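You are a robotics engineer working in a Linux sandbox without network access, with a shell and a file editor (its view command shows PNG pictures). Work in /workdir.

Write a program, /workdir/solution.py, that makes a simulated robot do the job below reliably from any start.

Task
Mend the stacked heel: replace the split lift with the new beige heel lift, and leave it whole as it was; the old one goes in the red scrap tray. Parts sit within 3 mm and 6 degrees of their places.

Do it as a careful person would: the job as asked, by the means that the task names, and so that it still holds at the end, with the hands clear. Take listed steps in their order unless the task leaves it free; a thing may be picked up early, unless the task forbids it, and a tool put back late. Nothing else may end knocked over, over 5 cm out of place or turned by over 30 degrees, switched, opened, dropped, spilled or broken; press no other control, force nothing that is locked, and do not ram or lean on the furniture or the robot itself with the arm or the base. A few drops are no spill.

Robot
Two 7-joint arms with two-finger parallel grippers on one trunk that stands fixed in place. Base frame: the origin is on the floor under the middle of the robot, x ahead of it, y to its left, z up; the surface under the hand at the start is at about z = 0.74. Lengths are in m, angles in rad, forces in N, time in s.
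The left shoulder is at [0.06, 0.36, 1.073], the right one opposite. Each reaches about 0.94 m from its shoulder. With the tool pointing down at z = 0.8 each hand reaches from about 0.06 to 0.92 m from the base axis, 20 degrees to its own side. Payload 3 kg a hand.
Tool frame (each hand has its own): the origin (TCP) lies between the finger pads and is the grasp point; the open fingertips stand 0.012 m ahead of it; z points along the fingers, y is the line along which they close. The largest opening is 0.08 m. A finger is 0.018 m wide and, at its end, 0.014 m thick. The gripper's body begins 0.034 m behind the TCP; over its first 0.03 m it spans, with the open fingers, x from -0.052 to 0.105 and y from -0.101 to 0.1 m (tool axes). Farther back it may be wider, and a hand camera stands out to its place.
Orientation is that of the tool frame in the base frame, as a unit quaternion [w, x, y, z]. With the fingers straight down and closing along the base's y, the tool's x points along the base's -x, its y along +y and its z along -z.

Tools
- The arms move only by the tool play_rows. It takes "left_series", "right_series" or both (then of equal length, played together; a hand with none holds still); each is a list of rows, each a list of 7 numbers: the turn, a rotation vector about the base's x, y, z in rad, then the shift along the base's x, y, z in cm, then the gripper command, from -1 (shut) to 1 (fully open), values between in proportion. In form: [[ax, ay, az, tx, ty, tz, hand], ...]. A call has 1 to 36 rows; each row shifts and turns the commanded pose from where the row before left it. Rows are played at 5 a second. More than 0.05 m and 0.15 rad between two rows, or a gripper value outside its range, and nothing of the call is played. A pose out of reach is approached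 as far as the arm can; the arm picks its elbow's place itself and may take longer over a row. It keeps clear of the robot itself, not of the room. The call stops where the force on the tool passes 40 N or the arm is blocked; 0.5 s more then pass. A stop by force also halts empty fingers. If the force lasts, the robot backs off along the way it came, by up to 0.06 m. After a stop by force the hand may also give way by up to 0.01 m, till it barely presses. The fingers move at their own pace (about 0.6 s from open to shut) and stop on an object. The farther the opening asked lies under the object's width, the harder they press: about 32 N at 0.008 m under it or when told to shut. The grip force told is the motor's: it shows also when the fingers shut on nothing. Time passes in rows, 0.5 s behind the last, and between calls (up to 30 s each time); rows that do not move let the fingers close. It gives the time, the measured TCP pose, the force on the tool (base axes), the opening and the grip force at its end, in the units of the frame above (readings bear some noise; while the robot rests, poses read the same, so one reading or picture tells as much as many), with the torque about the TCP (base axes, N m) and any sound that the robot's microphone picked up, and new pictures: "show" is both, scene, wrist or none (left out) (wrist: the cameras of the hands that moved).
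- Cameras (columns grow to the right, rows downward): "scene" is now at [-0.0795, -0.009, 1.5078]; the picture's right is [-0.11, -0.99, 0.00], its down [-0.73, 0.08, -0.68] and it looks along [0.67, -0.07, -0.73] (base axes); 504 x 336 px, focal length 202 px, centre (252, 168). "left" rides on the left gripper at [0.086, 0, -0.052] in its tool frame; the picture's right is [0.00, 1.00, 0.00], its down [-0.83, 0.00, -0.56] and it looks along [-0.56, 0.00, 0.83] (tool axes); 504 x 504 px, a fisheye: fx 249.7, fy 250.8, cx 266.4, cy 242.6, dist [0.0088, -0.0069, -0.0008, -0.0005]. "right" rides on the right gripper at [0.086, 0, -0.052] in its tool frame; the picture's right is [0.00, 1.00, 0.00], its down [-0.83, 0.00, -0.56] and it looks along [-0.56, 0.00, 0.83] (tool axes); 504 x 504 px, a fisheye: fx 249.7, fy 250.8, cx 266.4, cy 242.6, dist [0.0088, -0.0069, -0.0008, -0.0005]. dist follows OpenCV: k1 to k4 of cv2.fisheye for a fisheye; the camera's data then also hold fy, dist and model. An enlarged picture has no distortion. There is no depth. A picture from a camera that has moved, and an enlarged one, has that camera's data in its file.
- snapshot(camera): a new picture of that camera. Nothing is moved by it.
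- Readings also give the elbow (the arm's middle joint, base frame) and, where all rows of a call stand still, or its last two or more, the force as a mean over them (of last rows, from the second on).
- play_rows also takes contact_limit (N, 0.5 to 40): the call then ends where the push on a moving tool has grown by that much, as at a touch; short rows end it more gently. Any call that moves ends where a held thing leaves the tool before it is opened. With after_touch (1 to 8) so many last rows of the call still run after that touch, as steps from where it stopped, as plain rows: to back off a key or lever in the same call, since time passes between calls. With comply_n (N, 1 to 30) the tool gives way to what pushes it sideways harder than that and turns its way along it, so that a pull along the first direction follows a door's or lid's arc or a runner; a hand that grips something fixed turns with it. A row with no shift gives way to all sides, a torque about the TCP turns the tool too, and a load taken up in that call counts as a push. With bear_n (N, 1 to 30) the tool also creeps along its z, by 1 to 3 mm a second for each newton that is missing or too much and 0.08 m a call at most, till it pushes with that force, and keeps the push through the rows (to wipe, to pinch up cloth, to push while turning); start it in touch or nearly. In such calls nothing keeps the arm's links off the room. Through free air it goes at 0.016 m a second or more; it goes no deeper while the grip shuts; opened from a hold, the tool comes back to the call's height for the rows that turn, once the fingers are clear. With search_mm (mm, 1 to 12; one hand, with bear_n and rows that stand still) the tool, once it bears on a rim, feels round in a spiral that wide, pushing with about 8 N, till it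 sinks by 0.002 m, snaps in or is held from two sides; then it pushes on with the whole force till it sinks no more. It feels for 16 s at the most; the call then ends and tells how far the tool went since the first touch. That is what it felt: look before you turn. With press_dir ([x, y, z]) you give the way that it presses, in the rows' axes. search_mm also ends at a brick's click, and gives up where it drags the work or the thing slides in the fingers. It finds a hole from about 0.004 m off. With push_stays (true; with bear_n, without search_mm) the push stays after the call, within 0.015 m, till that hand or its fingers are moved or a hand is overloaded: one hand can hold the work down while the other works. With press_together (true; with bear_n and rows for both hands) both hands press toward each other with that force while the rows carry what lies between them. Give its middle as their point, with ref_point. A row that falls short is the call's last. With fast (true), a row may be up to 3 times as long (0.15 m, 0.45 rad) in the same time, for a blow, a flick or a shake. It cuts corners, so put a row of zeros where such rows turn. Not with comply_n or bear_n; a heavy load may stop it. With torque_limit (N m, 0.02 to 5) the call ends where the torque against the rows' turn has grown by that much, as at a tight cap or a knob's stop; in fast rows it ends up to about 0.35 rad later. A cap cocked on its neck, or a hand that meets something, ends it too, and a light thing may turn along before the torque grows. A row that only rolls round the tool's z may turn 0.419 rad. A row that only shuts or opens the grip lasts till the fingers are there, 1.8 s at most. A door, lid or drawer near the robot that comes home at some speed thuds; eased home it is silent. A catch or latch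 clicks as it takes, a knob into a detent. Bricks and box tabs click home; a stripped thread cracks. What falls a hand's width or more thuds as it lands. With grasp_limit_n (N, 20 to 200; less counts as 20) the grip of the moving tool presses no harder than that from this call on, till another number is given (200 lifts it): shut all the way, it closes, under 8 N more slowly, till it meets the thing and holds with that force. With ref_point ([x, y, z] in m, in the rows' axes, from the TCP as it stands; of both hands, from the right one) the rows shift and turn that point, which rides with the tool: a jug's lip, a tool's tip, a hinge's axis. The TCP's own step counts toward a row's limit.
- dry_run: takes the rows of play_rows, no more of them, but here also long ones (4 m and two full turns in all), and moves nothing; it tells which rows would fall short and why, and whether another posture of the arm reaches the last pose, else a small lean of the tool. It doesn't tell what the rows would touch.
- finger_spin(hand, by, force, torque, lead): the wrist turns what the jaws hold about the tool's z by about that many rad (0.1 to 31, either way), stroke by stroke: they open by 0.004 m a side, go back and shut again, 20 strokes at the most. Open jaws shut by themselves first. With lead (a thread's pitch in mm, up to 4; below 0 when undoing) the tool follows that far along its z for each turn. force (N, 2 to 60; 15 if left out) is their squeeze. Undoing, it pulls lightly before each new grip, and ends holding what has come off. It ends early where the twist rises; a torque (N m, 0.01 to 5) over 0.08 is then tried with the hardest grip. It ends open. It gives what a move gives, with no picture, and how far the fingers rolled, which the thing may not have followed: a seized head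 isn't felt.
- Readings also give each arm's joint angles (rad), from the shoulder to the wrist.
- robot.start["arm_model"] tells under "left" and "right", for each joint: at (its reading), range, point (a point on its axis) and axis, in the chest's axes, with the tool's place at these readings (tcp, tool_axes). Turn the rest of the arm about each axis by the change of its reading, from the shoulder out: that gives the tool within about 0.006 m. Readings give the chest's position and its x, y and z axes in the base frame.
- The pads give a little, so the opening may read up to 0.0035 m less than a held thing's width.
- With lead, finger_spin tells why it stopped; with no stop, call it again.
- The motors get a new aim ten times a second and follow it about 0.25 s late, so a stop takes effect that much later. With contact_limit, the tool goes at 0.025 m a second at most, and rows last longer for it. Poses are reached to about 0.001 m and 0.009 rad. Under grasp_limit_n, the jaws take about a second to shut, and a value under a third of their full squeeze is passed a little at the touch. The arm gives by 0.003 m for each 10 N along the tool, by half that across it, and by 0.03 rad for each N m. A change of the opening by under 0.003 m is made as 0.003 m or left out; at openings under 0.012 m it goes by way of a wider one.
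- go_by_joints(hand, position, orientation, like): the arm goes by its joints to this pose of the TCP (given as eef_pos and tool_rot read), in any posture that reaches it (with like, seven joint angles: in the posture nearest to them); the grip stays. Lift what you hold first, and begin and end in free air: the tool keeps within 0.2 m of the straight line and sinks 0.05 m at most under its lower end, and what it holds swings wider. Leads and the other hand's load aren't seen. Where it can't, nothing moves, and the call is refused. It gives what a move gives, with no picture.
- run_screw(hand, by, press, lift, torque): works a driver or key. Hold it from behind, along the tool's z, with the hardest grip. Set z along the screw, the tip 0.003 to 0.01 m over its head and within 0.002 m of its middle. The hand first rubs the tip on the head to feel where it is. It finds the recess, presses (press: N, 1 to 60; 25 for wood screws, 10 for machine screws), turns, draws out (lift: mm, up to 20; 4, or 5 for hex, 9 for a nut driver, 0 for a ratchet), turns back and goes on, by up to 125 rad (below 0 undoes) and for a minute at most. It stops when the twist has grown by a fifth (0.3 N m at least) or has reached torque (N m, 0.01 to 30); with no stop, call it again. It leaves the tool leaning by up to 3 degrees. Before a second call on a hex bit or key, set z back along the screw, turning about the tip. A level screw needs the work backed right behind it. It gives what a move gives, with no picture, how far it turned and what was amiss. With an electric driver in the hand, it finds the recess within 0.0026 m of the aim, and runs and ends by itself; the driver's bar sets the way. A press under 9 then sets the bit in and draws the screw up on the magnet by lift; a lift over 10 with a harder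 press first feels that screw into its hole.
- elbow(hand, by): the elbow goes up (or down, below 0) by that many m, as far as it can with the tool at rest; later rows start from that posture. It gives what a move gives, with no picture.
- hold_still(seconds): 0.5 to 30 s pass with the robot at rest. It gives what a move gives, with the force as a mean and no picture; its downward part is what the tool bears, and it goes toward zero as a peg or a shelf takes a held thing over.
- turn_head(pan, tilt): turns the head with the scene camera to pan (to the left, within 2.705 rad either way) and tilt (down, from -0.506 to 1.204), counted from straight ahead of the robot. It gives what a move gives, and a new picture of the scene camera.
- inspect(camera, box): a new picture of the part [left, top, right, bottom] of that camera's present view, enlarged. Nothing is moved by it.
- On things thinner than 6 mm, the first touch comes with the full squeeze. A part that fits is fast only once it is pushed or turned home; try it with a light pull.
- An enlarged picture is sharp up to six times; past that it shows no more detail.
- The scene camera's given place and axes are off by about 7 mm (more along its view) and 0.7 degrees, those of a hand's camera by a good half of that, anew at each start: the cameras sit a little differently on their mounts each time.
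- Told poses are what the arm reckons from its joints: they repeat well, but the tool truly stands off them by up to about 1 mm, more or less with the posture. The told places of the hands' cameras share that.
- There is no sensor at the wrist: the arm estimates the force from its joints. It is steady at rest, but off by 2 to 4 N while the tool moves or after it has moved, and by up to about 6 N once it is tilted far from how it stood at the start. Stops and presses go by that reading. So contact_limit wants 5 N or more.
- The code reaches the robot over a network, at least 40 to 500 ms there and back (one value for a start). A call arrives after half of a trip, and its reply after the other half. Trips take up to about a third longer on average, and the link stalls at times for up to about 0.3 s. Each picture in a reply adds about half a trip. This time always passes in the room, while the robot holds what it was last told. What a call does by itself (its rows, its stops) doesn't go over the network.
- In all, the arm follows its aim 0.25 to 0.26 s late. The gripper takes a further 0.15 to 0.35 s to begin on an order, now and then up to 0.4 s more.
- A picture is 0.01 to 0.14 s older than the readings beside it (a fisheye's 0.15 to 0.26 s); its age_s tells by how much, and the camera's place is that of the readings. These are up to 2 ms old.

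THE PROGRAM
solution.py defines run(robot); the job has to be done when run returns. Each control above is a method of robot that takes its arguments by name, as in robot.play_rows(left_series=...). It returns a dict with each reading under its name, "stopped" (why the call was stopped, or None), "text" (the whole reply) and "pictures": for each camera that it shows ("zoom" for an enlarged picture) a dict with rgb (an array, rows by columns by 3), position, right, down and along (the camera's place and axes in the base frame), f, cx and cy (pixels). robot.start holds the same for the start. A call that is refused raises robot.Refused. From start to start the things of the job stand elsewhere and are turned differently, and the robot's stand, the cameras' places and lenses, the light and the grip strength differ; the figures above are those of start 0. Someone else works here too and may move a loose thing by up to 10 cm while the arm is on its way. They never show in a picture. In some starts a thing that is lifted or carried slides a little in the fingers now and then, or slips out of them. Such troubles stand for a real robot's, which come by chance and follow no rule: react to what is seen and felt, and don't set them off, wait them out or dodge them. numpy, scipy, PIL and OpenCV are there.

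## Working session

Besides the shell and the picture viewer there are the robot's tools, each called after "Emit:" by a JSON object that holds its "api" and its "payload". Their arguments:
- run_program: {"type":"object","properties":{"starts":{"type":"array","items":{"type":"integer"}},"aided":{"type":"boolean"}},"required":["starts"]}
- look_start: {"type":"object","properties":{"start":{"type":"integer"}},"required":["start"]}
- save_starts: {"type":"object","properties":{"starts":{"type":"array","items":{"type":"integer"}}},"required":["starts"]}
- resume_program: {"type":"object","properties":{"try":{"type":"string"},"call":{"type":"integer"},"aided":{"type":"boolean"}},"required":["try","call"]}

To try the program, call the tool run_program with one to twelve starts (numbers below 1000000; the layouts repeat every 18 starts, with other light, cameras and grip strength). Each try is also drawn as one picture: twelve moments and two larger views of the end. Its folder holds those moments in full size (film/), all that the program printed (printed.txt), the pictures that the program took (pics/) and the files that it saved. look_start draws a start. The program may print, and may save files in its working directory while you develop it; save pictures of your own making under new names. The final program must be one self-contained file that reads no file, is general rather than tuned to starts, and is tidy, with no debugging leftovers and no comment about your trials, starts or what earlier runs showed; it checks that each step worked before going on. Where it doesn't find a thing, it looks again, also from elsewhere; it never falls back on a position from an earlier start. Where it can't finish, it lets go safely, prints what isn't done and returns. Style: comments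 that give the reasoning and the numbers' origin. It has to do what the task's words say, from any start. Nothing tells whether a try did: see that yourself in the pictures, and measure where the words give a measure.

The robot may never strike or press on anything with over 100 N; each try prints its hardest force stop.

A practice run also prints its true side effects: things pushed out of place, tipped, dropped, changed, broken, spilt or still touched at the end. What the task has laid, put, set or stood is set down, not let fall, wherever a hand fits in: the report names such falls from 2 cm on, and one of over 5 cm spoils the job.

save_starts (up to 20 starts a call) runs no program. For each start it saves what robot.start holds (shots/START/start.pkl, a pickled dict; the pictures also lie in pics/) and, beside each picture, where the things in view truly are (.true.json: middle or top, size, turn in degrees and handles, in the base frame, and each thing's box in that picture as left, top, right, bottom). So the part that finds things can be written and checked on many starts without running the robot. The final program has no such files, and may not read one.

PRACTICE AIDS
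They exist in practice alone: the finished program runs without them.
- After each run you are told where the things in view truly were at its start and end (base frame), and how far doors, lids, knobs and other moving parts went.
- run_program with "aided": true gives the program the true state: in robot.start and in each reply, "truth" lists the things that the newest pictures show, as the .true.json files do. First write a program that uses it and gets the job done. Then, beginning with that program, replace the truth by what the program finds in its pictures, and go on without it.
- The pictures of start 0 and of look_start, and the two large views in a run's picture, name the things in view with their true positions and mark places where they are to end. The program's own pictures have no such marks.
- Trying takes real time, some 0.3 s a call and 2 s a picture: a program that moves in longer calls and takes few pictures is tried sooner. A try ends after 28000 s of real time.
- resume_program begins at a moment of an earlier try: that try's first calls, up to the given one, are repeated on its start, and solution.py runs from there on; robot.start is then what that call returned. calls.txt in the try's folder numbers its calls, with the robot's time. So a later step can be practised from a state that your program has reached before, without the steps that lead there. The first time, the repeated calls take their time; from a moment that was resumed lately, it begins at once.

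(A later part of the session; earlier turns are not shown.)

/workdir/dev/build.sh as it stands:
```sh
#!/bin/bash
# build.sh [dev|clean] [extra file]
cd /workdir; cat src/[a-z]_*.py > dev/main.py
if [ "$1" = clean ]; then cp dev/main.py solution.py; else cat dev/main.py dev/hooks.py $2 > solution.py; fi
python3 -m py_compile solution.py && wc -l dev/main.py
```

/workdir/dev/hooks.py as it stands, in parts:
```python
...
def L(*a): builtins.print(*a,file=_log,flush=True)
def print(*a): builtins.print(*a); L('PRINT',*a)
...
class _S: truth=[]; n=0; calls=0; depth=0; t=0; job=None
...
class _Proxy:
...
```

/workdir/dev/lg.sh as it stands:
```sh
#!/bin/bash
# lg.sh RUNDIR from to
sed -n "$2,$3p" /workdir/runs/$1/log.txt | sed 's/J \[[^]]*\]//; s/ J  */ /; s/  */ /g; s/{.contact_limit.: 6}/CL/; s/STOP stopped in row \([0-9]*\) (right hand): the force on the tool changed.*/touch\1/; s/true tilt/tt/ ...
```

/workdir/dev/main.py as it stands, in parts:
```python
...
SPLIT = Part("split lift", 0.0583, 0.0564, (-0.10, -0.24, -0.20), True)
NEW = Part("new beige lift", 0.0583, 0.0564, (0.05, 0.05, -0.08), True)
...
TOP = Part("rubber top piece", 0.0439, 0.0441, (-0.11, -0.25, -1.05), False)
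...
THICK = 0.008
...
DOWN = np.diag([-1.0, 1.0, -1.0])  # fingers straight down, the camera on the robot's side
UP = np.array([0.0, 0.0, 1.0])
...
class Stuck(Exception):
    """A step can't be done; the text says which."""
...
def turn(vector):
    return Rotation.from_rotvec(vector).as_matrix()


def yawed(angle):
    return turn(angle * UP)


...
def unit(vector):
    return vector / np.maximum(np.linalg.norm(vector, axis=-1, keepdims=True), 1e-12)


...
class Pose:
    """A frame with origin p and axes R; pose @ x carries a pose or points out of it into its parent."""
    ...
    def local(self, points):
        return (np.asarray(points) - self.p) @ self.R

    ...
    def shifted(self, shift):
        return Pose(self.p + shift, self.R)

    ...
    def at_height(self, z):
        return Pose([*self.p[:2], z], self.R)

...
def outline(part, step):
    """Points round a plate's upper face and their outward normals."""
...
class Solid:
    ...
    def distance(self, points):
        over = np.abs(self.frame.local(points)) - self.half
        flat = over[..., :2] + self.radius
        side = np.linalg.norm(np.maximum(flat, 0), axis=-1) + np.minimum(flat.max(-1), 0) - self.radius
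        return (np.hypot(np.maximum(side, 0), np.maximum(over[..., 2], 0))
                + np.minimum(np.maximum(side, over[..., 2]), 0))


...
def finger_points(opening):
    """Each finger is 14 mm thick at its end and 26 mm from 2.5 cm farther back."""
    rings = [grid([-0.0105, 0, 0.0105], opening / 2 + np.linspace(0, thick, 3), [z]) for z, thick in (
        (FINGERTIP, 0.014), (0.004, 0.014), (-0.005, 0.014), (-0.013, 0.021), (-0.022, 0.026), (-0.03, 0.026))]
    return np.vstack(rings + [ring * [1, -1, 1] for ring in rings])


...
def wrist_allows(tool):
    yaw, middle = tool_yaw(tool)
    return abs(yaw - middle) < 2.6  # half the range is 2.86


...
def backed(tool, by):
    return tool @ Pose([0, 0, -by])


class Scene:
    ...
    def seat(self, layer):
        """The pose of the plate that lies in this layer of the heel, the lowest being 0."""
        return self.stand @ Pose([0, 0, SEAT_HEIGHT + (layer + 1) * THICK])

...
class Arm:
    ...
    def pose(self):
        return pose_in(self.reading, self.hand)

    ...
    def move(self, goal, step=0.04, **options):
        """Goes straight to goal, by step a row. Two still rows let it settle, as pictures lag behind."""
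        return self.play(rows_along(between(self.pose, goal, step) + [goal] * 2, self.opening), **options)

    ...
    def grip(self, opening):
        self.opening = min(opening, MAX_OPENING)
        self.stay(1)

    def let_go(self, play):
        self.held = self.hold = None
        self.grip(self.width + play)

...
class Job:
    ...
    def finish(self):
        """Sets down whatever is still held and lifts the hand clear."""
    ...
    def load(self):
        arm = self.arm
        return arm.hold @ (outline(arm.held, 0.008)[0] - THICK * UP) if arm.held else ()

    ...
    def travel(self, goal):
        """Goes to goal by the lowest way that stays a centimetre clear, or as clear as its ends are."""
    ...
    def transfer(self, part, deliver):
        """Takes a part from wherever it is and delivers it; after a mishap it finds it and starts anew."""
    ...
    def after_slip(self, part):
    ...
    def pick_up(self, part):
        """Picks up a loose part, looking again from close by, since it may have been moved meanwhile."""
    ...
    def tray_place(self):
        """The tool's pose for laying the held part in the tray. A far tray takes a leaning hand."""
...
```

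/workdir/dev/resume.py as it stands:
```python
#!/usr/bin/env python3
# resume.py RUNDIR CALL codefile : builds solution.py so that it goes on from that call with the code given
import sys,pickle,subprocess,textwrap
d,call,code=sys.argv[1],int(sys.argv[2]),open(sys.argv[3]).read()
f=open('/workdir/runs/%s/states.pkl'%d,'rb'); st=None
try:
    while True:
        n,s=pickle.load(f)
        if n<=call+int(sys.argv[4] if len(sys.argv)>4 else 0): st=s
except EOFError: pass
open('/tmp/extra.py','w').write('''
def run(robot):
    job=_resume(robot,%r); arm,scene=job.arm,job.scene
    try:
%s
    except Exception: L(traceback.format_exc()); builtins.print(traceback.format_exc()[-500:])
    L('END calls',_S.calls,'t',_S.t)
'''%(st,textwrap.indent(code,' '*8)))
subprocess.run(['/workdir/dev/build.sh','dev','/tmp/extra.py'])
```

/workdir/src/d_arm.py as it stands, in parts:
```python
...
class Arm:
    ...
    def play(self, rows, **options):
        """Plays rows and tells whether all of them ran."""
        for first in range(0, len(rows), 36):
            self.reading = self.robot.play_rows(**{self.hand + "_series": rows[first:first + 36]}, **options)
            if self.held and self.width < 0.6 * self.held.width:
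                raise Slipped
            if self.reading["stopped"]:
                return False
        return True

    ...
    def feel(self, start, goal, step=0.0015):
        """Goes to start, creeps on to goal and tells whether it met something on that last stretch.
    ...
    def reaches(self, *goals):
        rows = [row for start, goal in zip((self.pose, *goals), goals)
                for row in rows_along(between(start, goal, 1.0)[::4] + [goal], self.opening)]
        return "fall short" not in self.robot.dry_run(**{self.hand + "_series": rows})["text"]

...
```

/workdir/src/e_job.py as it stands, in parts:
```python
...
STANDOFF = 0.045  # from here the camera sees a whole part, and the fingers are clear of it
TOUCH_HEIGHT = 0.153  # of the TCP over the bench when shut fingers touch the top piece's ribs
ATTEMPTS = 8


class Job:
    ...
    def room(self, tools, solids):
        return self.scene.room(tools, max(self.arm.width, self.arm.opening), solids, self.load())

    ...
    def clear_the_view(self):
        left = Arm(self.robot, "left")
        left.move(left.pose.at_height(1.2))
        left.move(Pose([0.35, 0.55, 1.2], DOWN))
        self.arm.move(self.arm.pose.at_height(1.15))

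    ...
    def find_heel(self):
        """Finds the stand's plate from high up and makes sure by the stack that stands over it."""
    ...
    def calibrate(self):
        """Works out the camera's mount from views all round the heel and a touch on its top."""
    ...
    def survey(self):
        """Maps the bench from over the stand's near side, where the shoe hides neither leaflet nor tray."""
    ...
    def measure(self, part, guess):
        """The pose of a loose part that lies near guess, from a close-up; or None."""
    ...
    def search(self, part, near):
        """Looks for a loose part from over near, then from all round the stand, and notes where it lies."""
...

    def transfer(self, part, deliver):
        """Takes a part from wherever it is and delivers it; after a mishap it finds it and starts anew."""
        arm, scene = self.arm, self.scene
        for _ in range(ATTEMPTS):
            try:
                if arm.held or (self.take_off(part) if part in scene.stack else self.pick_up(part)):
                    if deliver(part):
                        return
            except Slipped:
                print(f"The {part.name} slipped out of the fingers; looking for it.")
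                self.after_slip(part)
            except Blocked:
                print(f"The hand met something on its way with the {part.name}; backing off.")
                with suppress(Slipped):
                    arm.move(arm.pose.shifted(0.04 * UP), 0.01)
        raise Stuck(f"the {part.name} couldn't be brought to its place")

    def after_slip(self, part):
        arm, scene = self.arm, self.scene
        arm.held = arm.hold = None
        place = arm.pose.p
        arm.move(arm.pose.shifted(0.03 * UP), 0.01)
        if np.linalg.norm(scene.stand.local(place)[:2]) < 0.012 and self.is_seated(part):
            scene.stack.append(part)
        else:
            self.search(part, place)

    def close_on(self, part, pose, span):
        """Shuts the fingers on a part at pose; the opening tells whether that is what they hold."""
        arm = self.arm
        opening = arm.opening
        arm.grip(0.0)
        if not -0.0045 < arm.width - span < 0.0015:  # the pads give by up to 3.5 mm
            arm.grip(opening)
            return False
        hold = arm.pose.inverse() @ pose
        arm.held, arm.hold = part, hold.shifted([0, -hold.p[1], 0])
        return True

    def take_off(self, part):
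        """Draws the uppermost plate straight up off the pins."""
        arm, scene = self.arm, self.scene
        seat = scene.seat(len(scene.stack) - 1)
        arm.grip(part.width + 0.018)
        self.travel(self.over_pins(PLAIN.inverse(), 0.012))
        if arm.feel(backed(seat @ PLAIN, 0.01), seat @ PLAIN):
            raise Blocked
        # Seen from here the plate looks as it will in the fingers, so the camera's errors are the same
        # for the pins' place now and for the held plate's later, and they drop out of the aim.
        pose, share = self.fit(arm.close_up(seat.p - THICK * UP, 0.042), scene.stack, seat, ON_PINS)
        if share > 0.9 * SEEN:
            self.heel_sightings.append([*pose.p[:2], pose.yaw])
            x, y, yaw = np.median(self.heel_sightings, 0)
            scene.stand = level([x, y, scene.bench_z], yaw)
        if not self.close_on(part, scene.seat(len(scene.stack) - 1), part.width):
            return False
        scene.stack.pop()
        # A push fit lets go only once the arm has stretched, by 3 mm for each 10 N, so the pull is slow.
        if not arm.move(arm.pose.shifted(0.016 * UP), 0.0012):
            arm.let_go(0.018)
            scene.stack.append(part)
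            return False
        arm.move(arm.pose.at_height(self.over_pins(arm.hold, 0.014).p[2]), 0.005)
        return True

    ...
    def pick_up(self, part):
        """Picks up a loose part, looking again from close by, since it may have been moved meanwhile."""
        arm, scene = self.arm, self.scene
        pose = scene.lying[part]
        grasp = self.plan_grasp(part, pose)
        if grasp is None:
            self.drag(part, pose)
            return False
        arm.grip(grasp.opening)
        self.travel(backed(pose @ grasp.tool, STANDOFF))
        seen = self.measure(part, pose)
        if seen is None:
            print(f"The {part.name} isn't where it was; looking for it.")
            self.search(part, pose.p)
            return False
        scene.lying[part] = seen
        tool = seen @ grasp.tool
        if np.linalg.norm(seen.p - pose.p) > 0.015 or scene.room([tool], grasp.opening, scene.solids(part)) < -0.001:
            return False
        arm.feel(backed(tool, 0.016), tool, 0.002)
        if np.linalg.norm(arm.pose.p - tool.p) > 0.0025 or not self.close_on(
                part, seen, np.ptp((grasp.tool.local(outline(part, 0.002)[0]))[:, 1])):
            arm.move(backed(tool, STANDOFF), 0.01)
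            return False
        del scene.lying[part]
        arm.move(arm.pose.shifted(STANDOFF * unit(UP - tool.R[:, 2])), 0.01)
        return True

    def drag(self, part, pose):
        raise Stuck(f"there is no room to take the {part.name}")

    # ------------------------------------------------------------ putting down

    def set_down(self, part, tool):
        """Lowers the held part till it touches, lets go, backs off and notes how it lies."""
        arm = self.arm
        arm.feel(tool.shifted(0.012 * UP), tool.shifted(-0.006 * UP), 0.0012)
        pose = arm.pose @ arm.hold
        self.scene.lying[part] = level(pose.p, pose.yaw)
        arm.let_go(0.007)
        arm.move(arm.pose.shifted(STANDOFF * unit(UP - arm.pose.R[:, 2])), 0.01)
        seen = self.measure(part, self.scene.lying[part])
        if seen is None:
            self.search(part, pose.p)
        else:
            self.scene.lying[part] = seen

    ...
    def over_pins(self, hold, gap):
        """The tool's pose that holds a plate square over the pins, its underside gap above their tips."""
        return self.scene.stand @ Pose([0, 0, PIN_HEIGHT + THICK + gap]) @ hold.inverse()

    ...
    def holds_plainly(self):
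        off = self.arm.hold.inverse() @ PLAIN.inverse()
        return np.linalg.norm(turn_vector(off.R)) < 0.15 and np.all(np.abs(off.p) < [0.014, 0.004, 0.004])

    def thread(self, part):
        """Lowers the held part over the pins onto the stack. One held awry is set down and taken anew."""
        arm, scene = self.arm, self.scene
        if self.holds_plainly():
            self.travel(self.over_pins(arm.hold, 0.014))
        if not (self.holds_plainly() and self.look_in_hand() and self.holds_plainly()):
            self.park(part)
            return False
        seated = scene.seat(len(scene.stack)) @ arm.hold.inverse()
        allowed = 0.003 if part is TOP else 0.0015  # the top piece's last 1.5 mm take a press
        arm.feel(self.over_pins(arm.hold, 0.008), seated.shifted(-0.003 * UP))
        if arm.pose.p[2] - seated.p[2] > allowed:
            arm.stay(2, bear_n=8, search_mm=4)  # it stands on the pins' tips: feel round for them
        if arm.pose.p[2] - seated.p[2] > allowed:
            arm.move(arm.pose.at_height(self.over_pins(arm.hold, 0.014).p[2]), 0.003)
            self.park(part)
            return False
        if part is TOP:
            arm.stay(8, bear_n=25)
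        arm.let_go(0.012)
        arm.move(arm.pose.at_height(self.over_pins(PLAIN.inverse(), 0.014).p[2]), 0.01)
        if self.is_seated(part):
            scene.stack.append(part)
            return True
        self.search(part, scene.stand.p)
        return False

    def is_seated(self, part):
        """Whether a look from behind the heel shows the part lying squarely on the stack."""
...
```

View /tmp/m.png

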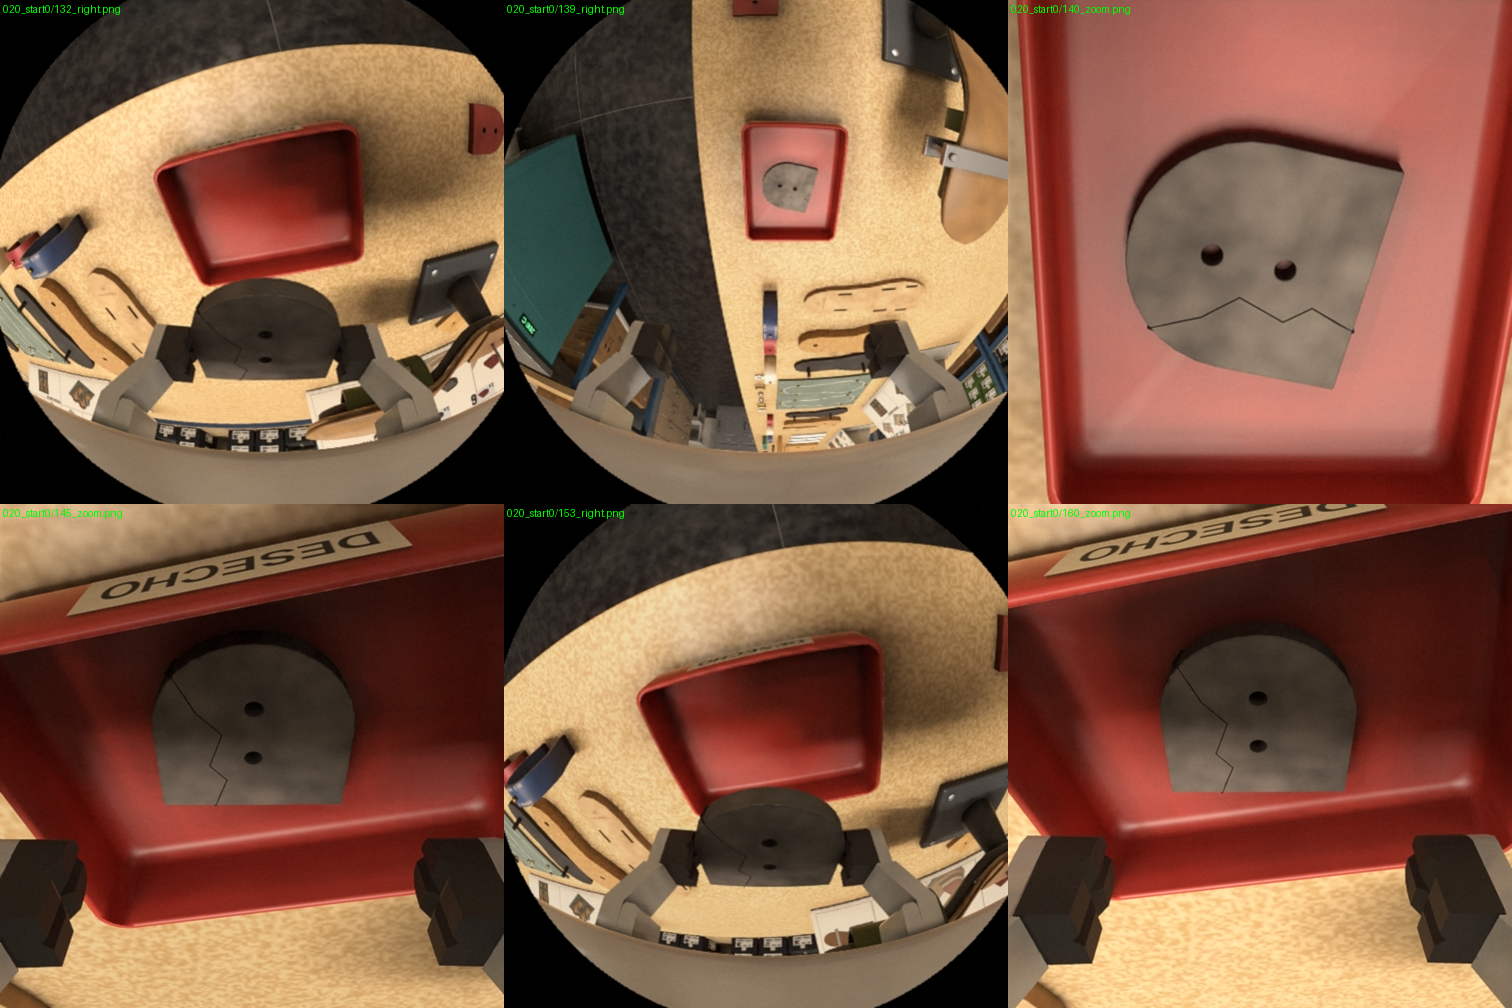

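```bash
cd /workdir && cat > /tmp/c.py <<'E'
arm.move(Pose([0.796,-0.136,0.92],yawed(1.37)@DOWN),0.02)
print('width',arm.width)
arm.grip(0.08)
job.after_slip(SPLIT)
job.pick_up(SPLIT)
tool=job.tray_place()
job.travel(tool.shifted(0.09*UP))
job.travel(tool.shifted(0.045*UP))
arm.move(tool.shifted(0.012*UP),0.008)
arm.move(tool.shifted(-0.006*UP),0.0012,contact_limit=12)
print(arm.pose.p)
arm.let_go(0.007)
job.finish()
E
dev/resume.py 012_start0 99 /tmp/c.py
```

```text
1305 dev/main.py
```

Emit:
{"api": "resume_program", "payload": {"try": "014_start0", "call": 101, "aided": true}}

```text
start 0: the program ran to its end; ended at 242 s after 23 calls; force stops 0; side effects: hr split was dropped, not set down; picture: runs/021_start0/film.png
truly, at the start (base frame, m): heel lift middle [0.542, 0.104, 0.744], turned 50.0 degrees; heel lift middle [0.57, 0.02, 0.852], turned 0.0 degrees; heel lift middle [0.57, 0.02, 0.86], turned 0.0 degrees; heel lift middle [0.57, 0.02, 0.868], turned 0.0 degrees; rubber top piece middle [0.57, 0.02, 0.876], turned 0.0 degrees; split lift middle [0.57, 0.02, 0.844], turned 0.0 degrees; red scrap tray top [0.79, -0.13, 0.744], turned 0.0 degrees; heel leaflet middle [0.574, 0.298, 0.873], turned 11.0 degrees; scrap tray middle [0.79, -0.13, 0.755], turned 0.0 degrees
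truly, at the end (base frame, m): heel lift middle [0.542, 0.104, 0.744], turned 50.0 degrees; heel lift middle [0.395, -0.066, 0.744], turned 0.0 degrees; heel lift middle [0.47, -0.14, 0.744], turned 0.0 degrees; heel lift middle [0.575, -0.171, 0.744], turned 0.0 degrees; rubber top piece middle [0.381, 0.024, 0.744], turned 0.0 degrees; split lift middle [0.791, -0.13, 0.748], turned 78.0 degrees; red scrap tray top [0.79, -0.13, 0.744], turned 0.0 degrees; scrap tray middle [0.79, -0.13, 0.755], turned 0.0 degrees; ankle strap middle [0.995, -0.155, 0.778], turned 0.0 degrees; left footbed middle [0.995, 0.018, 0.745], turned 0.0 degrees; toe strap middle [1.095, -0.155, 0.761], turned 0.0 degrees
width 0.0558
[ 0.7916 -0.1301  0.7592]
```

```bash
cd /workdir && cat > /tmp/c.py <<'E'
arm.move(Pose([0.796,-0.136,0.92],yawed(1.37)@DOWN),0.02)
print('width',arm.width)
arm.grip(0.08)
job.after_slip(SPLIT)
job.transfer(SPLIT, job.park)
job.transfer(SPLIT, job.scrap)
job.finish()
E
dev/resume.py 012_start0 99 /tmp/c.py
```

```text
1305 dev/main.py
```

Emit:
{"api": "resume_program", "payload": {"try": "014_start0", "call": 101, "aided": true}}

```text
start 0: the program ran to its end; ended at 274 s after 41 calls; force stops 0; side effects: hr split was dropped, not set down; picture: runs/022_start0/film.png
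truly, at the start (base frame, m): heel lift middle [0.542, 0.104, 0.744], turned 50.0 degrees; heel lift middle [0.57, 0.02, 0.852], turned 0.0 degrees; heel lift middle [0.57, 0.02, 0.86], turned 0.0 degrees; heel lift middle [0.57, 0.02, 0.868], turned 0.0 degrees; rubber top piece middle [0.57, 0.02, 0.876], turned 0.0 degrees; split lift middle [0.57, 0.02, 0.844], turned 0.0 degrees; red scrap tray top [0.79, -0.13, 0.744], turned 0.0 degrees; heel leaflet middle [0.574, 0.298, 0.873], turned 11.0 degrees; scrap tray middle [0.79, -0.13, 0.755], turned 0.0 degrees
truly, at the end (base frame, m): heel lift middle [0.542, 0.104, 0.744], turned 50.0 degrees; heel lift middle [0.395, -0.066, 0.744], turned 0.0 degrees; heel lift middle [0.47, -0.14, 0.744], turned 0.0 degrees; heel lift middle [0.575, -0.171, 0.744], turned 0.0 degrees; rubber top piece middle [0.381, 0.024, 0.744], turned 0.0 degrees; split lift middle [0.794, -0.129, 0.748], turned 79.0 degrees; red scrap tray top [0.79, -0.13, 0.744], turned 0.0 degrees; scrap tray middle [0.79, -0.13, 0.755], turned 0.0 degrees; ankle strap middle [0.995, -0.155, 0.778], turned 0.0 degrees; left footbed middle [0.995, 0.018, 0.745], turned 0.0 degrees; toe strap middle [1.095, -0.155, 0.761], turned 0.0 degrees
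width 0.0558
```

```bash
cd /workdir && cat > /tmp/c.py <<'E'
arm.move(Pose([0.796,-0.136,0.92],yawed(1.37)@DOWN),0.02)
print('width',arm.width)
arm.grip(0.08)
job.after_slip(SPLIT)
job.pick_up(SPLIT)
arm.move(arm.pose.at_height(0.93),0.02)
job.transfer(SPLIT, job.scrap)
job.finish()
E
dev/resume.py 012_start0 99 /tmp/c.py
```

```text
1305 dev/main.py
```

Emit:
{"api": "resume_program", "payload": {"try": "014_start0", "call": 101, "aided": true}}

```text
start 0: the program ran to its end; ended at 248 s after 28 calls; force stops 0; side effects: hr split was dropped, not set down; picture: runs/023_start0/film.png
truly, at the start (base frame, m): heel lift middle [0.542, 0.104, 0.744], turned 50.0 degrees; heel lift middle [0.57, 0.02, 0.852], turned 0.0 degrees; heel lift middle [0.57, 0.02, 0.86], turned 0.0 degrees; heel lift middle [0.57, 0.02, 0.868], turned 0.0 degrees; rubber top piece middle [0.57, 0.02, 0.876], turned 0.0 degrees; split lift middle [0.57, 0.02, 0.844], turned 0.0 degrees; red scrap tray top [0.79, -0.13, 0.744], turned 0.0 degrees; heel leaflet middle [0.574, 0.298, 0.873], turned 11.0 degrees; scrap tray middle [0.79, -0.13, 0.755], turned 0.0 degrees
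truly, at the end (base frame, m): heel lift middle [0.542, 0.104, 0.744], turned 50.0 degrees; heel lift middle [0.395, -0.066, 0.744], turned 0.0 degrees; heel lift middle [0.47, -0.14, 0.744], turned 0.0 degrees; heel lift middle [0.575, -0.171, 0.744], turned 0.0 degrees; rubber top piece middle [0.381, 0.024, 0.744], turned 0.0 degrees; split lift middle [0.792, -0.128, 0.748], turned 79.0 degrees; red scrap tray top [0.79, -0.13, 0.744], turned 0.0 degrees; scrap tray middle [0.79, -0.13, 0.755], turned 0.0 degrees; ankle strap middle [0.995, -0.155, 0.778], turned 0.0 degrees; left footbed middle [0.995, 0.018, 0.745], turned 0.0 degrees; toe strap middle [1.095, -0.155, 0.761], turned 0.0 degrees
width 0.0558
```

```bash
cd /workdir && grep -h -B1 "left the tool" runs/012_start6/log.txt | cut -c1-120; grep -A12 "slipped" runs/012_start6/log.txt | grep -E "FIT|<measure" | cut -c1-150; ls runs/009_start2 | grep -v pkl; for s in 2 4 9 11; do echo == $s; grep -h -i -E "left the tool|thud" runs/009_start$s/*.txt | head -3 | cut -c1-260; done
```

```text
      <parking_place T(0.4460 0.0004 0.7581 y-0 t2)
      #158 t296.1 r 15  T(0.4462 -0.0003 0.9215 y-0 t2) w0.0389 F [-0.6, 0.8, 0.2] J [0.6, 0.2, 0.1, 2.3, 0.0, 0.7, 0.7]
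--
  >thread red lift
    #191 t350.2 r 13  T(0.5196 -0.0892 0.8895 y0 t0) w0.0000 F [0.4, 0.2, -1.9] J [0.4, 0.2, 0.1, 2.3, -0.0, 0.6, 0.6] S
calls.txt
film
film.png
log.txt
pics
printed.txt
solution.py
== 2
stopped stopped in row 5 (right hand): the held thing left the tool; the commanded pose is now the measured one
LOST carry split t 120.2 p [0.6195, -0.0311, 0.9313] F [-0.6, 0.2, 0.3] w 0.0381 stopped in row 5 (right hand): the held thing left the tool; the commanded pose is now the measured one J [0.293, 0.456, 0.272, 1.838, -0.229, 0.84, 0.145] E [0.2551, -0.2781, 1.3
heard: thud
== 4
stopped stopped in row 3 (right hand): the held thing left the tool; the commanded pose is now the measured one
LOST carry new t 143.4 p [0.58, 0.0493, 0.9102] F [-1.3, 0.6, -0.6] w 0.0123 stopped in row 3 (right hand): the held thing left the tool; the commanded pose is now the measured one J [0.482, 0.531, 0.206, 1.763, -0.134, 0.862, 0.805] E [0.2562, -0.239, 1.3051]
heard: thud
== 9
== 11
stopped stopped in row 5 (right hand): the held thing left the tool; the commanded pose is now the measured one
```

```bash
cd /workdir && cat > /tmp/c.py <<'E'
arm.move(Pose([0.67,-0.17,0.93],yawed(0.5)@DOWN),0.02)
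print('width',arm.width)
arm.grip(0.08)
job.after_slip(SPLIT)
job.transfer(SPLIT, job.scrap)
job.finish()
E
dev/resume.py 012_start0 99 /tmp/c.py
```

```text
1305 dev/main.py
```

Emit:
{"api": "resume_program", "payload": {"try": "014_start0", "call": 101, "aided": true}}

```text
start 0: the program ran to its end; ended at 244 s after 27 calls; force stops 0; side effects: none; picture: runs/024_start0/film.png
truly, at the start (base frame, m): heel lift middle [0.542, 0.104, 0.744], turned 50.0 degrees; heel lift middle [0.57, 0.02, 0.852], turned 0.0 degrees; heel lift middle [0.57, 0.02, 0.86], turned 0.0 degrees; heel lift middle [0.57, 0.02, 0.868], turned 0.0 degrees; rubber top piece middle [0.57, 0.02, 0.876], turned 0.0 degrees; split lift middle [0.57, 0.02, 0.844], turned 0.0 degrees; red scrap tray top [0.79, -0.13, 0.744], turned 0.0 degrees; heel leaflet middle [0.574, 0.298, 0.873], turned 11.0 degrees; scrap tray middle [0.79, -0.13, 0.755], turned 0.0 degrees
truly, at the end (base frame, m): heel lift middle [0.542, 0.104, 0.744], turned 50.0 degrees; heel lift middle [0.395, -0.066, 0.744], turned 0.0 degrees; heel lift middle [0.47, -0.14, 0.744], turned 0.0 degrees; heel lift middle [0.575, -0.171, 0.744], turned 0.0 degrees; rubber top piece middle [0.381, 0.024, 0.744], turned 0.0 degrees; split lift middle [0.79, -0.127, 0.748], turned 79.0 degrees; red scrap tray top [0.79, -0.13, 0.744], turned 0.0 degrees; scrap tray middle [0.79, -0.13, 0.755], turned 0.0 degrees; ankle strap middle [0.995, -0.155, 0.778], turned 0.0 degrees; left footbed middle [0.995, 0.018, 0.745], turned 0.0 degrees; toe strap middle [1.095, -0.155, 0.761], turned 0.0 degrees
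width 0.0558
```

```bash
cd /workdir && dev/lg.sh 012_start6 284 330 200 | grep -v -E '^ ?[<>](close_on|measure|plan_grasp|spot)|dry'; echo; dev/lg.sh 012_start6 366 392 | grep -v -E '^ ?[<>](close_on|measure|plan_grasp|spot)|dry'; echo;  dev/lg.sh 012_start2 278 308 | grep -v -E '^ ?[<>](close_on|measure|plan_grasp|spot)|dry'; grep -H -B2 -A2 SLID runs/012_start3/log.txt | cut -c1-200
```

```text
 #153 t285.8 r 11 CL T(0.4305 -0.0575 0.7537 y0 t0) w0.0631 F [0.9, 1.6, 0.6] 
 #154 t287.5 r 1 T(0.4306 -0.0574 0.7538 y0 t0) w0.0490 F [0.8, 1.6, 0.6] 
 #155 t289.5 r 7 T(0.4309 -0.0578 0.7992 y0 t0) w0.0486 F [0.0, 1.0, 0.1] 
 <pick_up True
 >thread cream lift
 #156 t293.1 r 14 T(0.6204 0.0710 0.9043 y0 t0) w0.0486 F [0.4, 0.9, 1.3] 
 >look_in_hand
 FIT026 cream lift 1 ['IN_HAND'] P(0.6157 0.0713 0.8981 y0.9 t1.0) q0.47 err [-5.3 0.3 4.1] yaw 0.9 tt 2 tint [-0.06 -0.09 -0.64]
 FIT027 cream lift 1 ['SLID'] P(0.6202 0.0715 0.8942 y0.9 t2.0) q0.76 err [-0.6 0.5 0.2] yaw 0.9 tt 2 tint [-0.06 -0.09 -0.66]
 <look_in_hand True
 >park cream lift
 >parking_place
 <parking_place T(0.4460 0.0004 0.7581 y-0 t2)
 #158 t296.1 r 15 T(0.4462 -0.0003 0.9215 y-0 t2) w0.0389 F [-0.6, 0.8, 0.2] STOP stopped in row 9 (right hand): the held thing left the tool; the commanded pose is now the measured one thud 
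PRINT The hand met something on its way with the cream lift; backing off.
 #159 t298.1 r 7 T(0.4456 0.0004 0.9617 y-0 t2) w0.0000 F [0.1, 1.1, -0.3] 
 >thread cream lift
 >park cream lift
 >parking_place
 <parking_place T(0.4460 0.0004 0.7581 y-0 t2)
 #160 t300.4 r 8 T(0.4467 0.0000 0.8032 y-0 t2) w0.0000 F [-1.1, 0.9, 0.4] 
PRINT The cream lift slipped out of the fingers; looking for it.
 >after_slip cream lift
 #161 t302.1 r 6 T(0.4464 -0.0004 0.8329 y-0 t2) w0.0000 F [-1.2, 1.3, -0.7] 
 >search cream lift [0.4467 0. 0.8032]
 #162 t303.7 r 1 T(0.4465 -0.0004 0.8330 y-0 t2) w0.0799 F [-1.2, 1.3, -0.8] 
 >overlook [0.4467 0. 0.74 ] 0.0000
 #163 t306.0 r 8 T(0.4871 0.0004 0.9802 y0 t0) w0.0799 F [0.1, 1.0, -1.4] 
 >looks_like cream lift P(0.4760 0.0017 0.7480 y10.0 t0.0)
 <looks_like True
 FIT028 cream lift 1 ['FLAT'] P(0.4761 0.0024 0.7480 y7.7 t0.0) q0.96 err [1.1 0.4 0. ] yaw -0.3 tt 0 tint [-0.11 -0.16 0.23]
 >pick_up cream lift
 #167 t308.3 r 1 T(0.4868 0.0003 0.9800 y0 t0) w0.0629 F [-0.2, 0.5, -1.1] 
 #168 t310.7 r 9 T(0.4761 0.0028 0.7988 y8 t0) w0.0629 F [0.7, 1.4, -0.5] 
 FIT029 cream lift 1 ['FLAT'] P(0.4762 0.0029 0.7481 y7.8 t0.1) q0.95 err [1.2 0.9 0.1] yaw -0.2 tt 0 tint [-0.08 -0.13 -0.12]

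 #189 t346.8 r 1 T(0.5206 -0.0892 0.7542 y0 t0) w0.0452 F [-0.2, 1.6, -0.3] 
 #190 t348.7 r 7 T(0.5202 -0.0893 0.7991 y0 t0) w0.0452 F [1.2, 0.9, 0.3] 
 <pick_up True
 >thread red lift
 #191 t350.2 r 13 T(0.5196 -0.0892 0.8895 y0 t0) w0.0000 F [0.4, 0.2, -1.9] STOP stopped in row 4 (right hand): the held thing left the tool; the commanded pose is now th
PRINT The red lift slipped out of the fingers; looking for it.
 >after_slip red lift
 #192 t352.0 r 6 T(0.5195 -0.0897 0.9193 y0 t0) w0.0000 F [-0.3, 0.6, 1.1] 
 >search red lift [ 0.5196 -0.0892 0.8895]
 #193 t353.6 r 1 T(0.5195 -0.0897 0.9193 y0 t0) w0.0801 F [-0.2, 0.5, 1.1] 
 >overlook [ 0.5196 -0.0892 0.74 ] 0.0000
 #194 t355.2 r 5 T(0.5600 -0.0891 0.9801 y0 t0) w0.0801 F [0.2, 1.9, 1.4] 
 >looks_like red lift P(0.5066 -0.0925 0.7480 y0.0 t0.0)
 <looks_like True
 FIT033 red lift 1 ['FLAT'] P(0.5075 -0.0931 0.7480 y1.8 t0.0) q0.87 err [ 0.5 -0.1 0. ] yaw -0.2 tt 0 tint [ 0.4 -0.24 -0.68]
 >pick_up red lift

 FIT023 brown lift 1 ['FLAT'] P(0.4596 0.1164 0.7473 y57.2 t0.1) q0.82 err [-0.4 0.4 -0.7] yaw 0.2 tt 0 tint [ 0.15 -0.05 -1.15]
 #148 t287.3 r 6 T(0.4599 0.1160 0.7697 y57 t0) w0.0670 F [0.0, -1.2, -1.1] 
 #149 t290.2 r 11 CL T(0.4590 0.1166 0.7530 y57 t0) w0.0670 F [-0.4, -1.1, -1.1] 
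 #150 t291.9 r 1 T(0.4590 0.1165 0.7530 y57 t0) w0.0526 F [-0.7, -1.5, -0.1] 
 #151 t294.0 r 7 T(0.4596 0.1161 0.7981 y57 t0) w0.0526 F [-0.9, -1.9, -0.2] 
 <pick_up True
 >thread brown lift
 #152 t297.5 r 14 T(0.6184 0.0205 0.9044 y0 t0) w0.0523 F [-0.6, -0.3, 0.2] 
 >look_in_hand
 FIT024 brown lift 1 ['IN_HAND'] P(0.6139 0.0204 0.8983 y-0.7 t2.1) q0.46 err [-5.3 -0.6 3.3] yaw -0.7 tt 1 tint [ 0.12 -0.09 -1.59]
 FIT025 brown lift 1 ['SLID'] P(0.6178 0.0211 0.8944 y0.0 t1.6) q0.76 err [-1. 0.1 -0.6] yaw 0.0 tt 1 tint [ 0.13 -0.07 -1.63]
 <look_in_hand True
 >park brown lift
 >parking_place
 <parking_place T(0.6251 -0.1702 0.7572 y0 t2)
 #154 t302.3 r 15 T(0.6252 -0.1699 0.8019 y0 t2) w0.0523 F [0.7, -0.1, -1.7] 
 >set_down brown lift T(0.6251 -0.1702 0.7572 y0 t2)
 #155 t304.3 r 7 T(0.6252 -0.1701 0.7695 y0 t2) w0.0523 F [-0.5, -0.2, 0.2] 
 #156 t308.3 r 19 CL T(0.6259 -0.1698 0.7568 y-0 t2) w0.0523 F [-0.1, 0.5, 0.9] touch17
 #157 t309.9 r 1 T(0.6259 -0.1699 0.7568 y-0 t2) w0.0594 F [-0.1, 0.5, 0.7] 
 #158 t311.9 r 7 T(0.6261 -0.1701 0.8016 y-0 t2) w0.0594 F [0.0, 1.1, -0.9] 
 FIT026 brown lift 1 ['FLAT'] P(0.6248 -0.1690 0.7473 y-0.0 t0.1) q0.85 err [-1.2 1. -0.7] yaw -0.0 tt 0 tint [ 0.05 -0.19 -0.92]
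 <park True
 <thread False
 >pick_up brown lift
runs/012_start3/log.txt-    >look_in_hand
runs/012_start3/log.txt-      FIT029 red lift 1 ['IN_HAND'] P(0.5707 0.0185 0.8985 y0.4 t0.5) q0.59 err [-0.4 -0.5 -0.5] yaw 0.4 true tilt 0 tint [ 0.43 -0.18 -1.6 ]
runs/012_start3/log.txt:      FIT030 red lift 1 ['SLID'] P(0.5725 0.0181 0.8971 y0.2 t0.5) q0.77 err [ 1.5 -0.9 -1.9] yaw 0.2 true tilt 0 tint [ 0.42 -0.17 -1.59]
runs/012_start3/log.txt-    <look_in_hand True
runs/012_start3/log.txt-    #183 t342.5 r 3  T(0.5689 0.0204 0.9013 y1 t0) w0.0452 F [0.9, -0.5, -0.1] J    
```

```bash
cd /workdir && python3 - <<'E'
import pickle
f=pickle.load(open('runs/012_start6/fit027.pkl','rb')); print(f['true'])
E
grep -n "40\.\|force on the tool passe\|STOP" runs/012_start4/log.txt | grep -v contact_limit | cut -c1-260; for s in 2 4 6; do grep -A14 ">set_down split" runs/012_start$s/log.txt | grep -E "#|FIT|set_down" | sed 's/J \[[^]]*\]//; s/  */ /g' | cut -c1-130; grep "<find_tray" runs/012_start$s/log.txt; done
```

```text
{'name': 'heel lift', 'centre': [0.621, 0.071, 0.89], 'size': [0.051, 0.05, 0.008], 'yaw': 0.0, 'tilt': 2, 'foot_top_z': [0.885, 0.895]}
130:    #70 t125.7 r 13  T(0.5339 -0.1049 0.8004 y0 t0) w0.0006 F [-0.9, 1.1, 1.0] J [0.4, 0.5, 0.1, 2.3, -0.1, 0.4, 0.6] STOP stopped in row 12 (right hand): the held thing left the tool; the commanded pose is now the measured one thud 
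355:    #185 t332.2 r 13  T(0.6181 0.0708 0.9043 y0 t0) w0.0357 F [-0.8, -0.6, 0.5] J [0.6, 0.7, 0.1, 1.6, -0.1, 0.9, 0.7] STOP stopped in row 13 (right hand): the held thing left the tool; the commanded pose is now the measured one  
365:      #190 t340.3 r 3  T(0.6089 0.0702 0.9114 y0 t0) w0.0801 F [-1.7, 1.1, 0.2] J    
413:    #217 t384.4 r 13  T(0.6213 0.0261 0.9026 y1 t1) w0.0000 F [-0.2, -1.2, -0.2] J [0.5, 0.6, 0.1, 1.7, -0.1, 0.9, 0.6] STOP stopped in row 10 (right hand): the held thing left the tool; the commanded pose is now the measured one thud 
484:    #249 t446.1 r 2 {'bear_n': 8, 'search_mm': 4} T(0.6199 0.0694 0.8869 y0 t1) w0.0432 F [-0.5, 1.0, 0.3] J  STOP stopped in row 2 (right hand): it sank and bears again, or is held from two sides; the commanded pose is now t   1.0]] head pan, tilt: [0.007
 >set_down split lift T(0.8376 -0.1281 0.7640 y78 t12)
 #107 t200.2 r 7 T(0.8378 -0.1281 0.7760 y78 t12) w0.0558 F [0.5, -0.5, 0.1] J 
 #108 t204.4 r 19 {'contact_limit': 6} T(0.8380 -0.1282 0.7633 y79 t11) w0.0558 F [-0.4, 0.2, 0.7] STOP stopped in row 17 (right h
 #109 t205.6 r 1 T(0.8380 -0.1282 0.7640 y79 t11) w0.0627 F [-0.3, -0.2, 1.8] J 
 #110 t207.7 r 7 T(0.8332 -0.1293 0.8084 y79 t11) w0.0627 F [-0.4, -0.9, 0.4] J 
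 FIT017 split lift 1 ['FLAT'] P(0.8371 -0.1267 0.7512 y77.0 t0.1) q0.91 err [-0.9 0.4 -0.8] yaw 0.0 true tilt 0 tint [-0.1 -0.25 -
 #113 t210.3 r 1 T(0.8332 -0.1294 0.8082 y79 t11) w0.0718 F [-0.4, -0.9, 0.4] J 
  <find_tray P(0.8397 -0.1317 0.7392 y0.5 t0.0)
    <find_tray P(0.8387 -0.1281 0.7392 y0.4 t0.0)
 >set_down split lift T(0.8371 -0.0778 0.7644 y79 t12)
 #121 t214.8 r 7 T(0.8374 -0.0781 0.7767 y79 t11) w0.0558 F [-1.4, 0.5, 0.1] J 
 #122 t219.0 r 19 {'contact_limit': 6} T(0.8371 -0.0776 0.7639 y79 t12) w0.0558 F [-0.8, 0.8, 0.4] STOP stopped in row 18 (right h
 #123 t220.3 r 1 T(0.8371 -0.0776 0.7644 y79 t11) w0.0627 F [-0.6, 0.2, 1.0] J 
 #124 t222.3 r 7 T(0.8331 -0.0793 0.8091 y79 t12) w0.0627 F [-0.7, 0.5, -0.5] J 
 FIT018 split lift 1 ['FLAT'] P(0.8368 -0.0754 0.7518 y76.9 t0.1) q0.97 err [-1.2 -0.4 -0.2] yaw -0.1 true tilt 0 tint [-0.09 -0.2
 #127 t223.9 r 1 T(0.8331 -0.0793 0.8088 y79 t12) w0.0708 F [-0.8, 0.5, -0.5] J 
  <find_tray P(0.8400 -0.0824 0.7398 y-0.0 t0.0)
    <find_tray P(0.8383 -0.0775 0.7398 y1.1 t0.0)
 >set_down split lift T(0.8446 -0.0792 0.7684 y77 t17)
 #109 t201.0 r 7 T(0.8441 -0.0786 0.7808 y77 t17) w0.0558 F [-0.4, -0.3, 1.4] J 
 #110 t205.0 r 19 {'contact_limit': 6} T(0.8453 -0.0800 0.7676 y77 t17) w0.0558 F [-1.4, -1.1, 1.9] STOP stopped in row 17 (right 
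 #111 t206.5 r 1 T(0.8455 -0.0799 0.7685 y77 t17) w0.0626 F [-0.6, -0.6, 3.7] J 
 #112 t208.5 r 7 T(0.8387 -0.0824 0.8120 y77 t17) w0.0627 F [-0.4, 0.6, 0.0] J 
 FIT017 split lift 1 ['FLAT'] P(0.8466 -0.0785 0.7520 y75.4 t0.1) q0.93 err [ 0.6 0.5 -0. ] yaw 0.4 true tilt 0 tint [-0.11 -0.25 
 #115 t210.2 r 1 T(0.8386 -0.0824 0.8119 y77 t17) w0.0707 F [-0.3, 0.5, 0.0] J 
  <find_tray P(0.8413 -0.0794 0.7400 y0.3 t0.0)
    <find_tray P(0.8403 -0.0785 0.7400 y-0.7 t0.0)
```

```bash
cd /workdir && cat > dev/ed.py <<'E'
class F:
    def __init__(s,p): s.p='/workdir/src/'+p; s.s=open(s.p).read()
    def rep(s,a,b):
        assert s.s.count(a)==1,(a,s.s.count(a)); s.s=s.s.replace(a,b); s.save()
    def between(s,a,b,new):
        assert s.s.count(a)==1,(a,s.s.count(a)); i=s.s.index(a); j=s.s.index(b,i+len(a)) if b else len(s.s); s.s=s.s[:i]+new+s.s[j:]; s.save()
    def save(s): open(s.p,'w').write(s.s)
E
python3 - <<'E'
import sys; sys.path.insert(0,'/workdir/dev')
from ed import F
d=F('d_arm.py')
d.rep('''            if self.held and self.width < 0.6 * self.held.width:
                raise Slipped
''','''            # The pads give by up to 3.5 mm; fingers that have closed farther hold nothing.
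            if self.held and (self.width < self.held.width - 0.005 or "left the tool" in str(self.reading["stopped"])):
                self.held = self.hold = None
                raise Slipped
''')
e=F('e_job.py')
e.rep('ATTEMPTS = 8\n','STEPS = 40  # for one part; an untroubled transfer takes two\n')
e.between('    def transfer(self, part, deliver):','    def close_on(','''    def transfer(self, part, deliver):
        """Takes a part from wherever it is and delivers it. After a mishap it goes on from what is known."""
        arm, scene = self.arm, self.scene
        for _ in range(STEPS):
            try:
                if arm.held:
                    if deliver(part):
                        return
                elif part in scene.stack:
                    self.take_off(part)
                elif part in scene.lying:
                    self.pick_up(part)
                else:
                    self.recover(part)
            except Slipped:
                print(f"The {part.name} slipped out of the fingers.")
            except Blocked:
                print(f"The hand met something while working on the {part.name}; backing off.")
                with suppress(Slipped):
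                    arm.move(arm.pose.shifted(0.04 * UP), 0.01)
        raise Stuck(f"the {part.name} couldn't be brought to its place")

    def recover(self, part):
        """Finds a part that was lost near the hand. One that fell over the pins is taken off them again,
        like any other, so that it ends up set down and not dropped."""
        arm, scene = self.arm, self.scene
        place = arm.pose.p
        arm.move(arm.pose.shifted(0.03 * UP), 0.01)
        if np.linalg.norm(scene.stand.local(place)[:2]) < 0.05 and self.is_seated(part):
            scene.stack.append(part)
        else:
            self.search(part, place)

''')
e.rep('''        if not self.close_on(part, scene.seat(len(scene.stack) - 1), part.width):
            return False
''','''        if not self.close_on(part, scene.seat(len(scene.stack) - 1), part.width):
            return
''')
e.rep('''            scene.stack.append(part)
            return False
        arm.move(arm.pose.at_height(self.over_pins(arm.hold, 0.014).p[2]), 0.005)
        return True
''','''            scene.stack.append(part)
            return
        arm.move(arm.pose.at_height(self.over_pins(arm.hold, 0.014).p[2]), 0.005)
''')
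e.between('        if grasp is None:\n            self.drag','    # ------------------------------------------------------------ putting down','''        if grasp is None:
            self.drag(part, pose)
            return
        arm.grip(grasp.opening)
        self.travel(backed(pose @ grasp.tool, STANDOFF))
        seen = self.measure(part, pose)
        if seen is None:
            print(f"The {part.name} isn't where it was.")
            self.search(part, pose.p)
            return
        scene.lying[part] = seen
        tool = seen @ grasp.tool
        if np.linalg.norm(seen.p - pose.p) > 0.015 or scene.room([tool], grasp.opening, scene.solids(part)) < -0.001:
            return
        arm.feel(backed(tool, 0.016), tool, 0.002)
        if np.linalg.norm(arm.pose.p - tool.p) > 0.0025 or not self.close_on(
                part, seen, np.ptp((grasp.tool.local(outline(part, 0.002)[0]))[:, 1])):
            arm.move(backed(tool, STANDOFF), 0.01)
            return
        del scene.lying[part]
        arm.move(arm.pose.shifted(STANDOFF * unit(UP - tool.R[:, 2])), 0.01)

    def plan_drag(self, part, pose):
        """The tool's pose with the shut fingertips on the part's face, and its way to bare bench."""
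        scene, solids = self.scene, self.scene.solids(part)
        start = np.array([*pose.p[:2], scene.bench_z])
        ways = []
        for way in sorted(scene.bare - start, key=np.linalg.norm):
            path = start + THICK / 2 * UP + np.linspace(0, 1, 12)[:, None] * way
            gaps = np.min([solid.distance(path) for solid in solids], 0)
            # On its way the part must only get farther from things, until it is clear of them.
            if np.linalg.norm(way) > 0.04 and gaps[-1] > 0.06 and np.all(np.diff(np.minimum(gaps, 0.035)) > -0.0005):
                ways.append(way * [1, 1, 0])
        for lean, way, ahead, yaw in product((0.0, 0.3, 0.6), ways[:12:3], (0.0, 0.012), np.arange(12) * np.pi / 6):
            axes = yawed(yaw) @ turn([0, -lean, 0]) @ DOWN
            tips = finger_points(0.0) @ axes.T
            lowest = tips[tips[:, 2] < tips[:, 2].min() + 0.001].mean(0)
            tool = Pose(pose.p + ahead * unit(way) - lowest, axes)
            path = [tool.shifted(0.03 * UP), *between(tool, tool.shifted(way), 0.02)]
            if wrist_allows(tool) and scene.room(path, 0.0, solids) > 0 and self.arm.reaches(*path[:2], path[-1]):
                return tool, way
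        raise Stuck(f"there is no room to take the {part.name}")

    def drag(self, part, pose):
        """Draws a hemmed-in part into the open with the fingertips, which grip it better than the bench does."""
        arm = self.arm
        tool, way = self.plan_drag(part, pose)
        arm.grip(0.0)
        self.travel(tool.shifted(0.03 * UP))
        del self.scene.lying[part]
        if arm.feel(tool.shifted(0.012 * UP), tool.shifted(-0.005 * UP)):
            arm.move(arm.pose.shifted(way), 0.004, bear_n=6, press_dir=[0, 0, -1])

''')
e.rep("        arm.move(arm.pose.shifted(STANDOFF * unit(UP - arm.pose.R[:, 2])), 0.01)\n        seen","        arm.move(arm.pose.shifted(STANDOFF * UP), 0.01)\n        seen")
e.rep('''        if self.is_seated(part):
            scene.stack.append(part)
            return True
        self.search(part, scene.stand.p)
        return False
''','''        if self.is_seated(part):
            scene.stack.append(part)
        return part in scene.stack
''')
e.rep("np.all(np.abs(off.p) < [0.014, 0.004, 0.004])","np.all(np.abs(off.p) < [0.014, 0.004, 0.007])")
E
python3 - <<'E'
p='/workdir/dev/hooks.py'; s=open(p).read()
s=s.replace('''    kind=[k''','''    if t and _S.job and _S.job.arm.held: e+=' truehold %s'%np.round((_S.job.arm.pose.local(t['centre'])-[0,0,0.01])*1e3,1)
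    kind=[k''')
open(p,'w').write(s)
E
cat > /tmp/extra.py <<'E'
def run(robot):
    p=_Proxy(robot); job=Job(p); arm,scene=job.arm,job.scene
    try:
        job.clear_the_view(); job.find_heel(); job.calibrate(); job.survey(); job.search(NEW, scene.stand.p-[0.12,0.05,0])
        job.transfer(NEW,job.park)
        job.transfer(TOP,job.park)
        job.drag(TOP,scene.lying[TOP]); job.recover(TOP)
    except Exception: L(traceback.format_exc())
E
dev/build.sh dev /tmp/extra.py
```

```text
1337 dev/main.py
```

Emit:
{"api": "run_program", "payload": {"starts": [0], "aided": true}}

```text
start 0: the program ran to its end; ended at 53 s after 33 calls; force stops 0; side effects: none; picture: runs/025_start0/film.png
truly, at the start (base frame, m): heel lift middle [0.542, 0.104, 0.744], turned 50.0 degrees; heel lift middle [0.57, 0.02, 0.852], turned 0.0 degrees; heel lift middle [0.57, 0.02, 0.86], turned 0.0 degrees; heel lift middle [0.57, 0.02, 0.868], turned 0.0 degrees; rubber top piece middle [0.57, 0.02, 0.876], turned 0.0 degrees; split lift middle [0.57, 0.02, 0.844], turned 0.0 degrees; red scrap tray top [0.79, -0.13, 0.744], turned 0.0 degrees; heel leaflet middle [0.574, 0.298, 0.873], turned 11.0 degrees; scrap tray middle [0.79, -0.13, 0.755], turned 0.0 degrees
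truly, at the end (base frame, m): heel lift middle [0.542, 0.104, 0.744], turned 50.0 degrees; heel lift middle [0.57, 0.02, 0.852], turned 0.0 degrees; heel lift middle [0.57, 0.02, 0.86], turned 0.0 degrees; heel lift middle [0.57, 0.02, 0.868], turned 0.0 degrees; rubber top piece middle [0.57, 0.02, 0.876], turned 0.0 degrees; split lift middle [0.57, 0.02, 0.844], turned 0.0 degrees; red scrap tray top [0.79, -0.13, 0.744], turned 0.0 degrees; heel leaflet middle [0.574, 0.298, 0.873], turned 11.0 degrees; scrap tray middle [0.79, -0.13, 0.755], turned 0.0 degrees
```

```bash
cd /workdir && n=$(grep -n '>transfer' runs/025_start0/log.txt | head -1 | cut -d: -f1); dev/lg.sh 025_start0 $n 200 | grep -v -E '^ ?[<>](close_on|measure|spot|looks)|dry' | awk '/>drag/{c=16} c>0{print;c--} /Error/{print}'
```

```text
 >drag new beige lift P(0.5426 0.1034 0.7487 y50.3 t0.2)
 >plan_drag new beige lift P(0.5426 0.1034 0.7487 y50.3 t0.2)
Traceback (most recent call last):
 File "solution.py", line 1438, in run
 job.transfer(NEW,job.park)
 ~~~~~~~~~~~~^^^^^^^^^^^^^^
 File "solution.py", line 1417, in g
 try: r=f(*a,**k)
 ~^^^^^^^^
 File "solution.py", line 1033, in transfer
 self.pick_up(part)
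 ~~~~~~~~~~~~^^^^^^
 File "solution.py", line 1417, in g
 try: r=f(*a,**k)
 ~^^^^^^^^
 File "solution.py", line 1112, in pick_up
```

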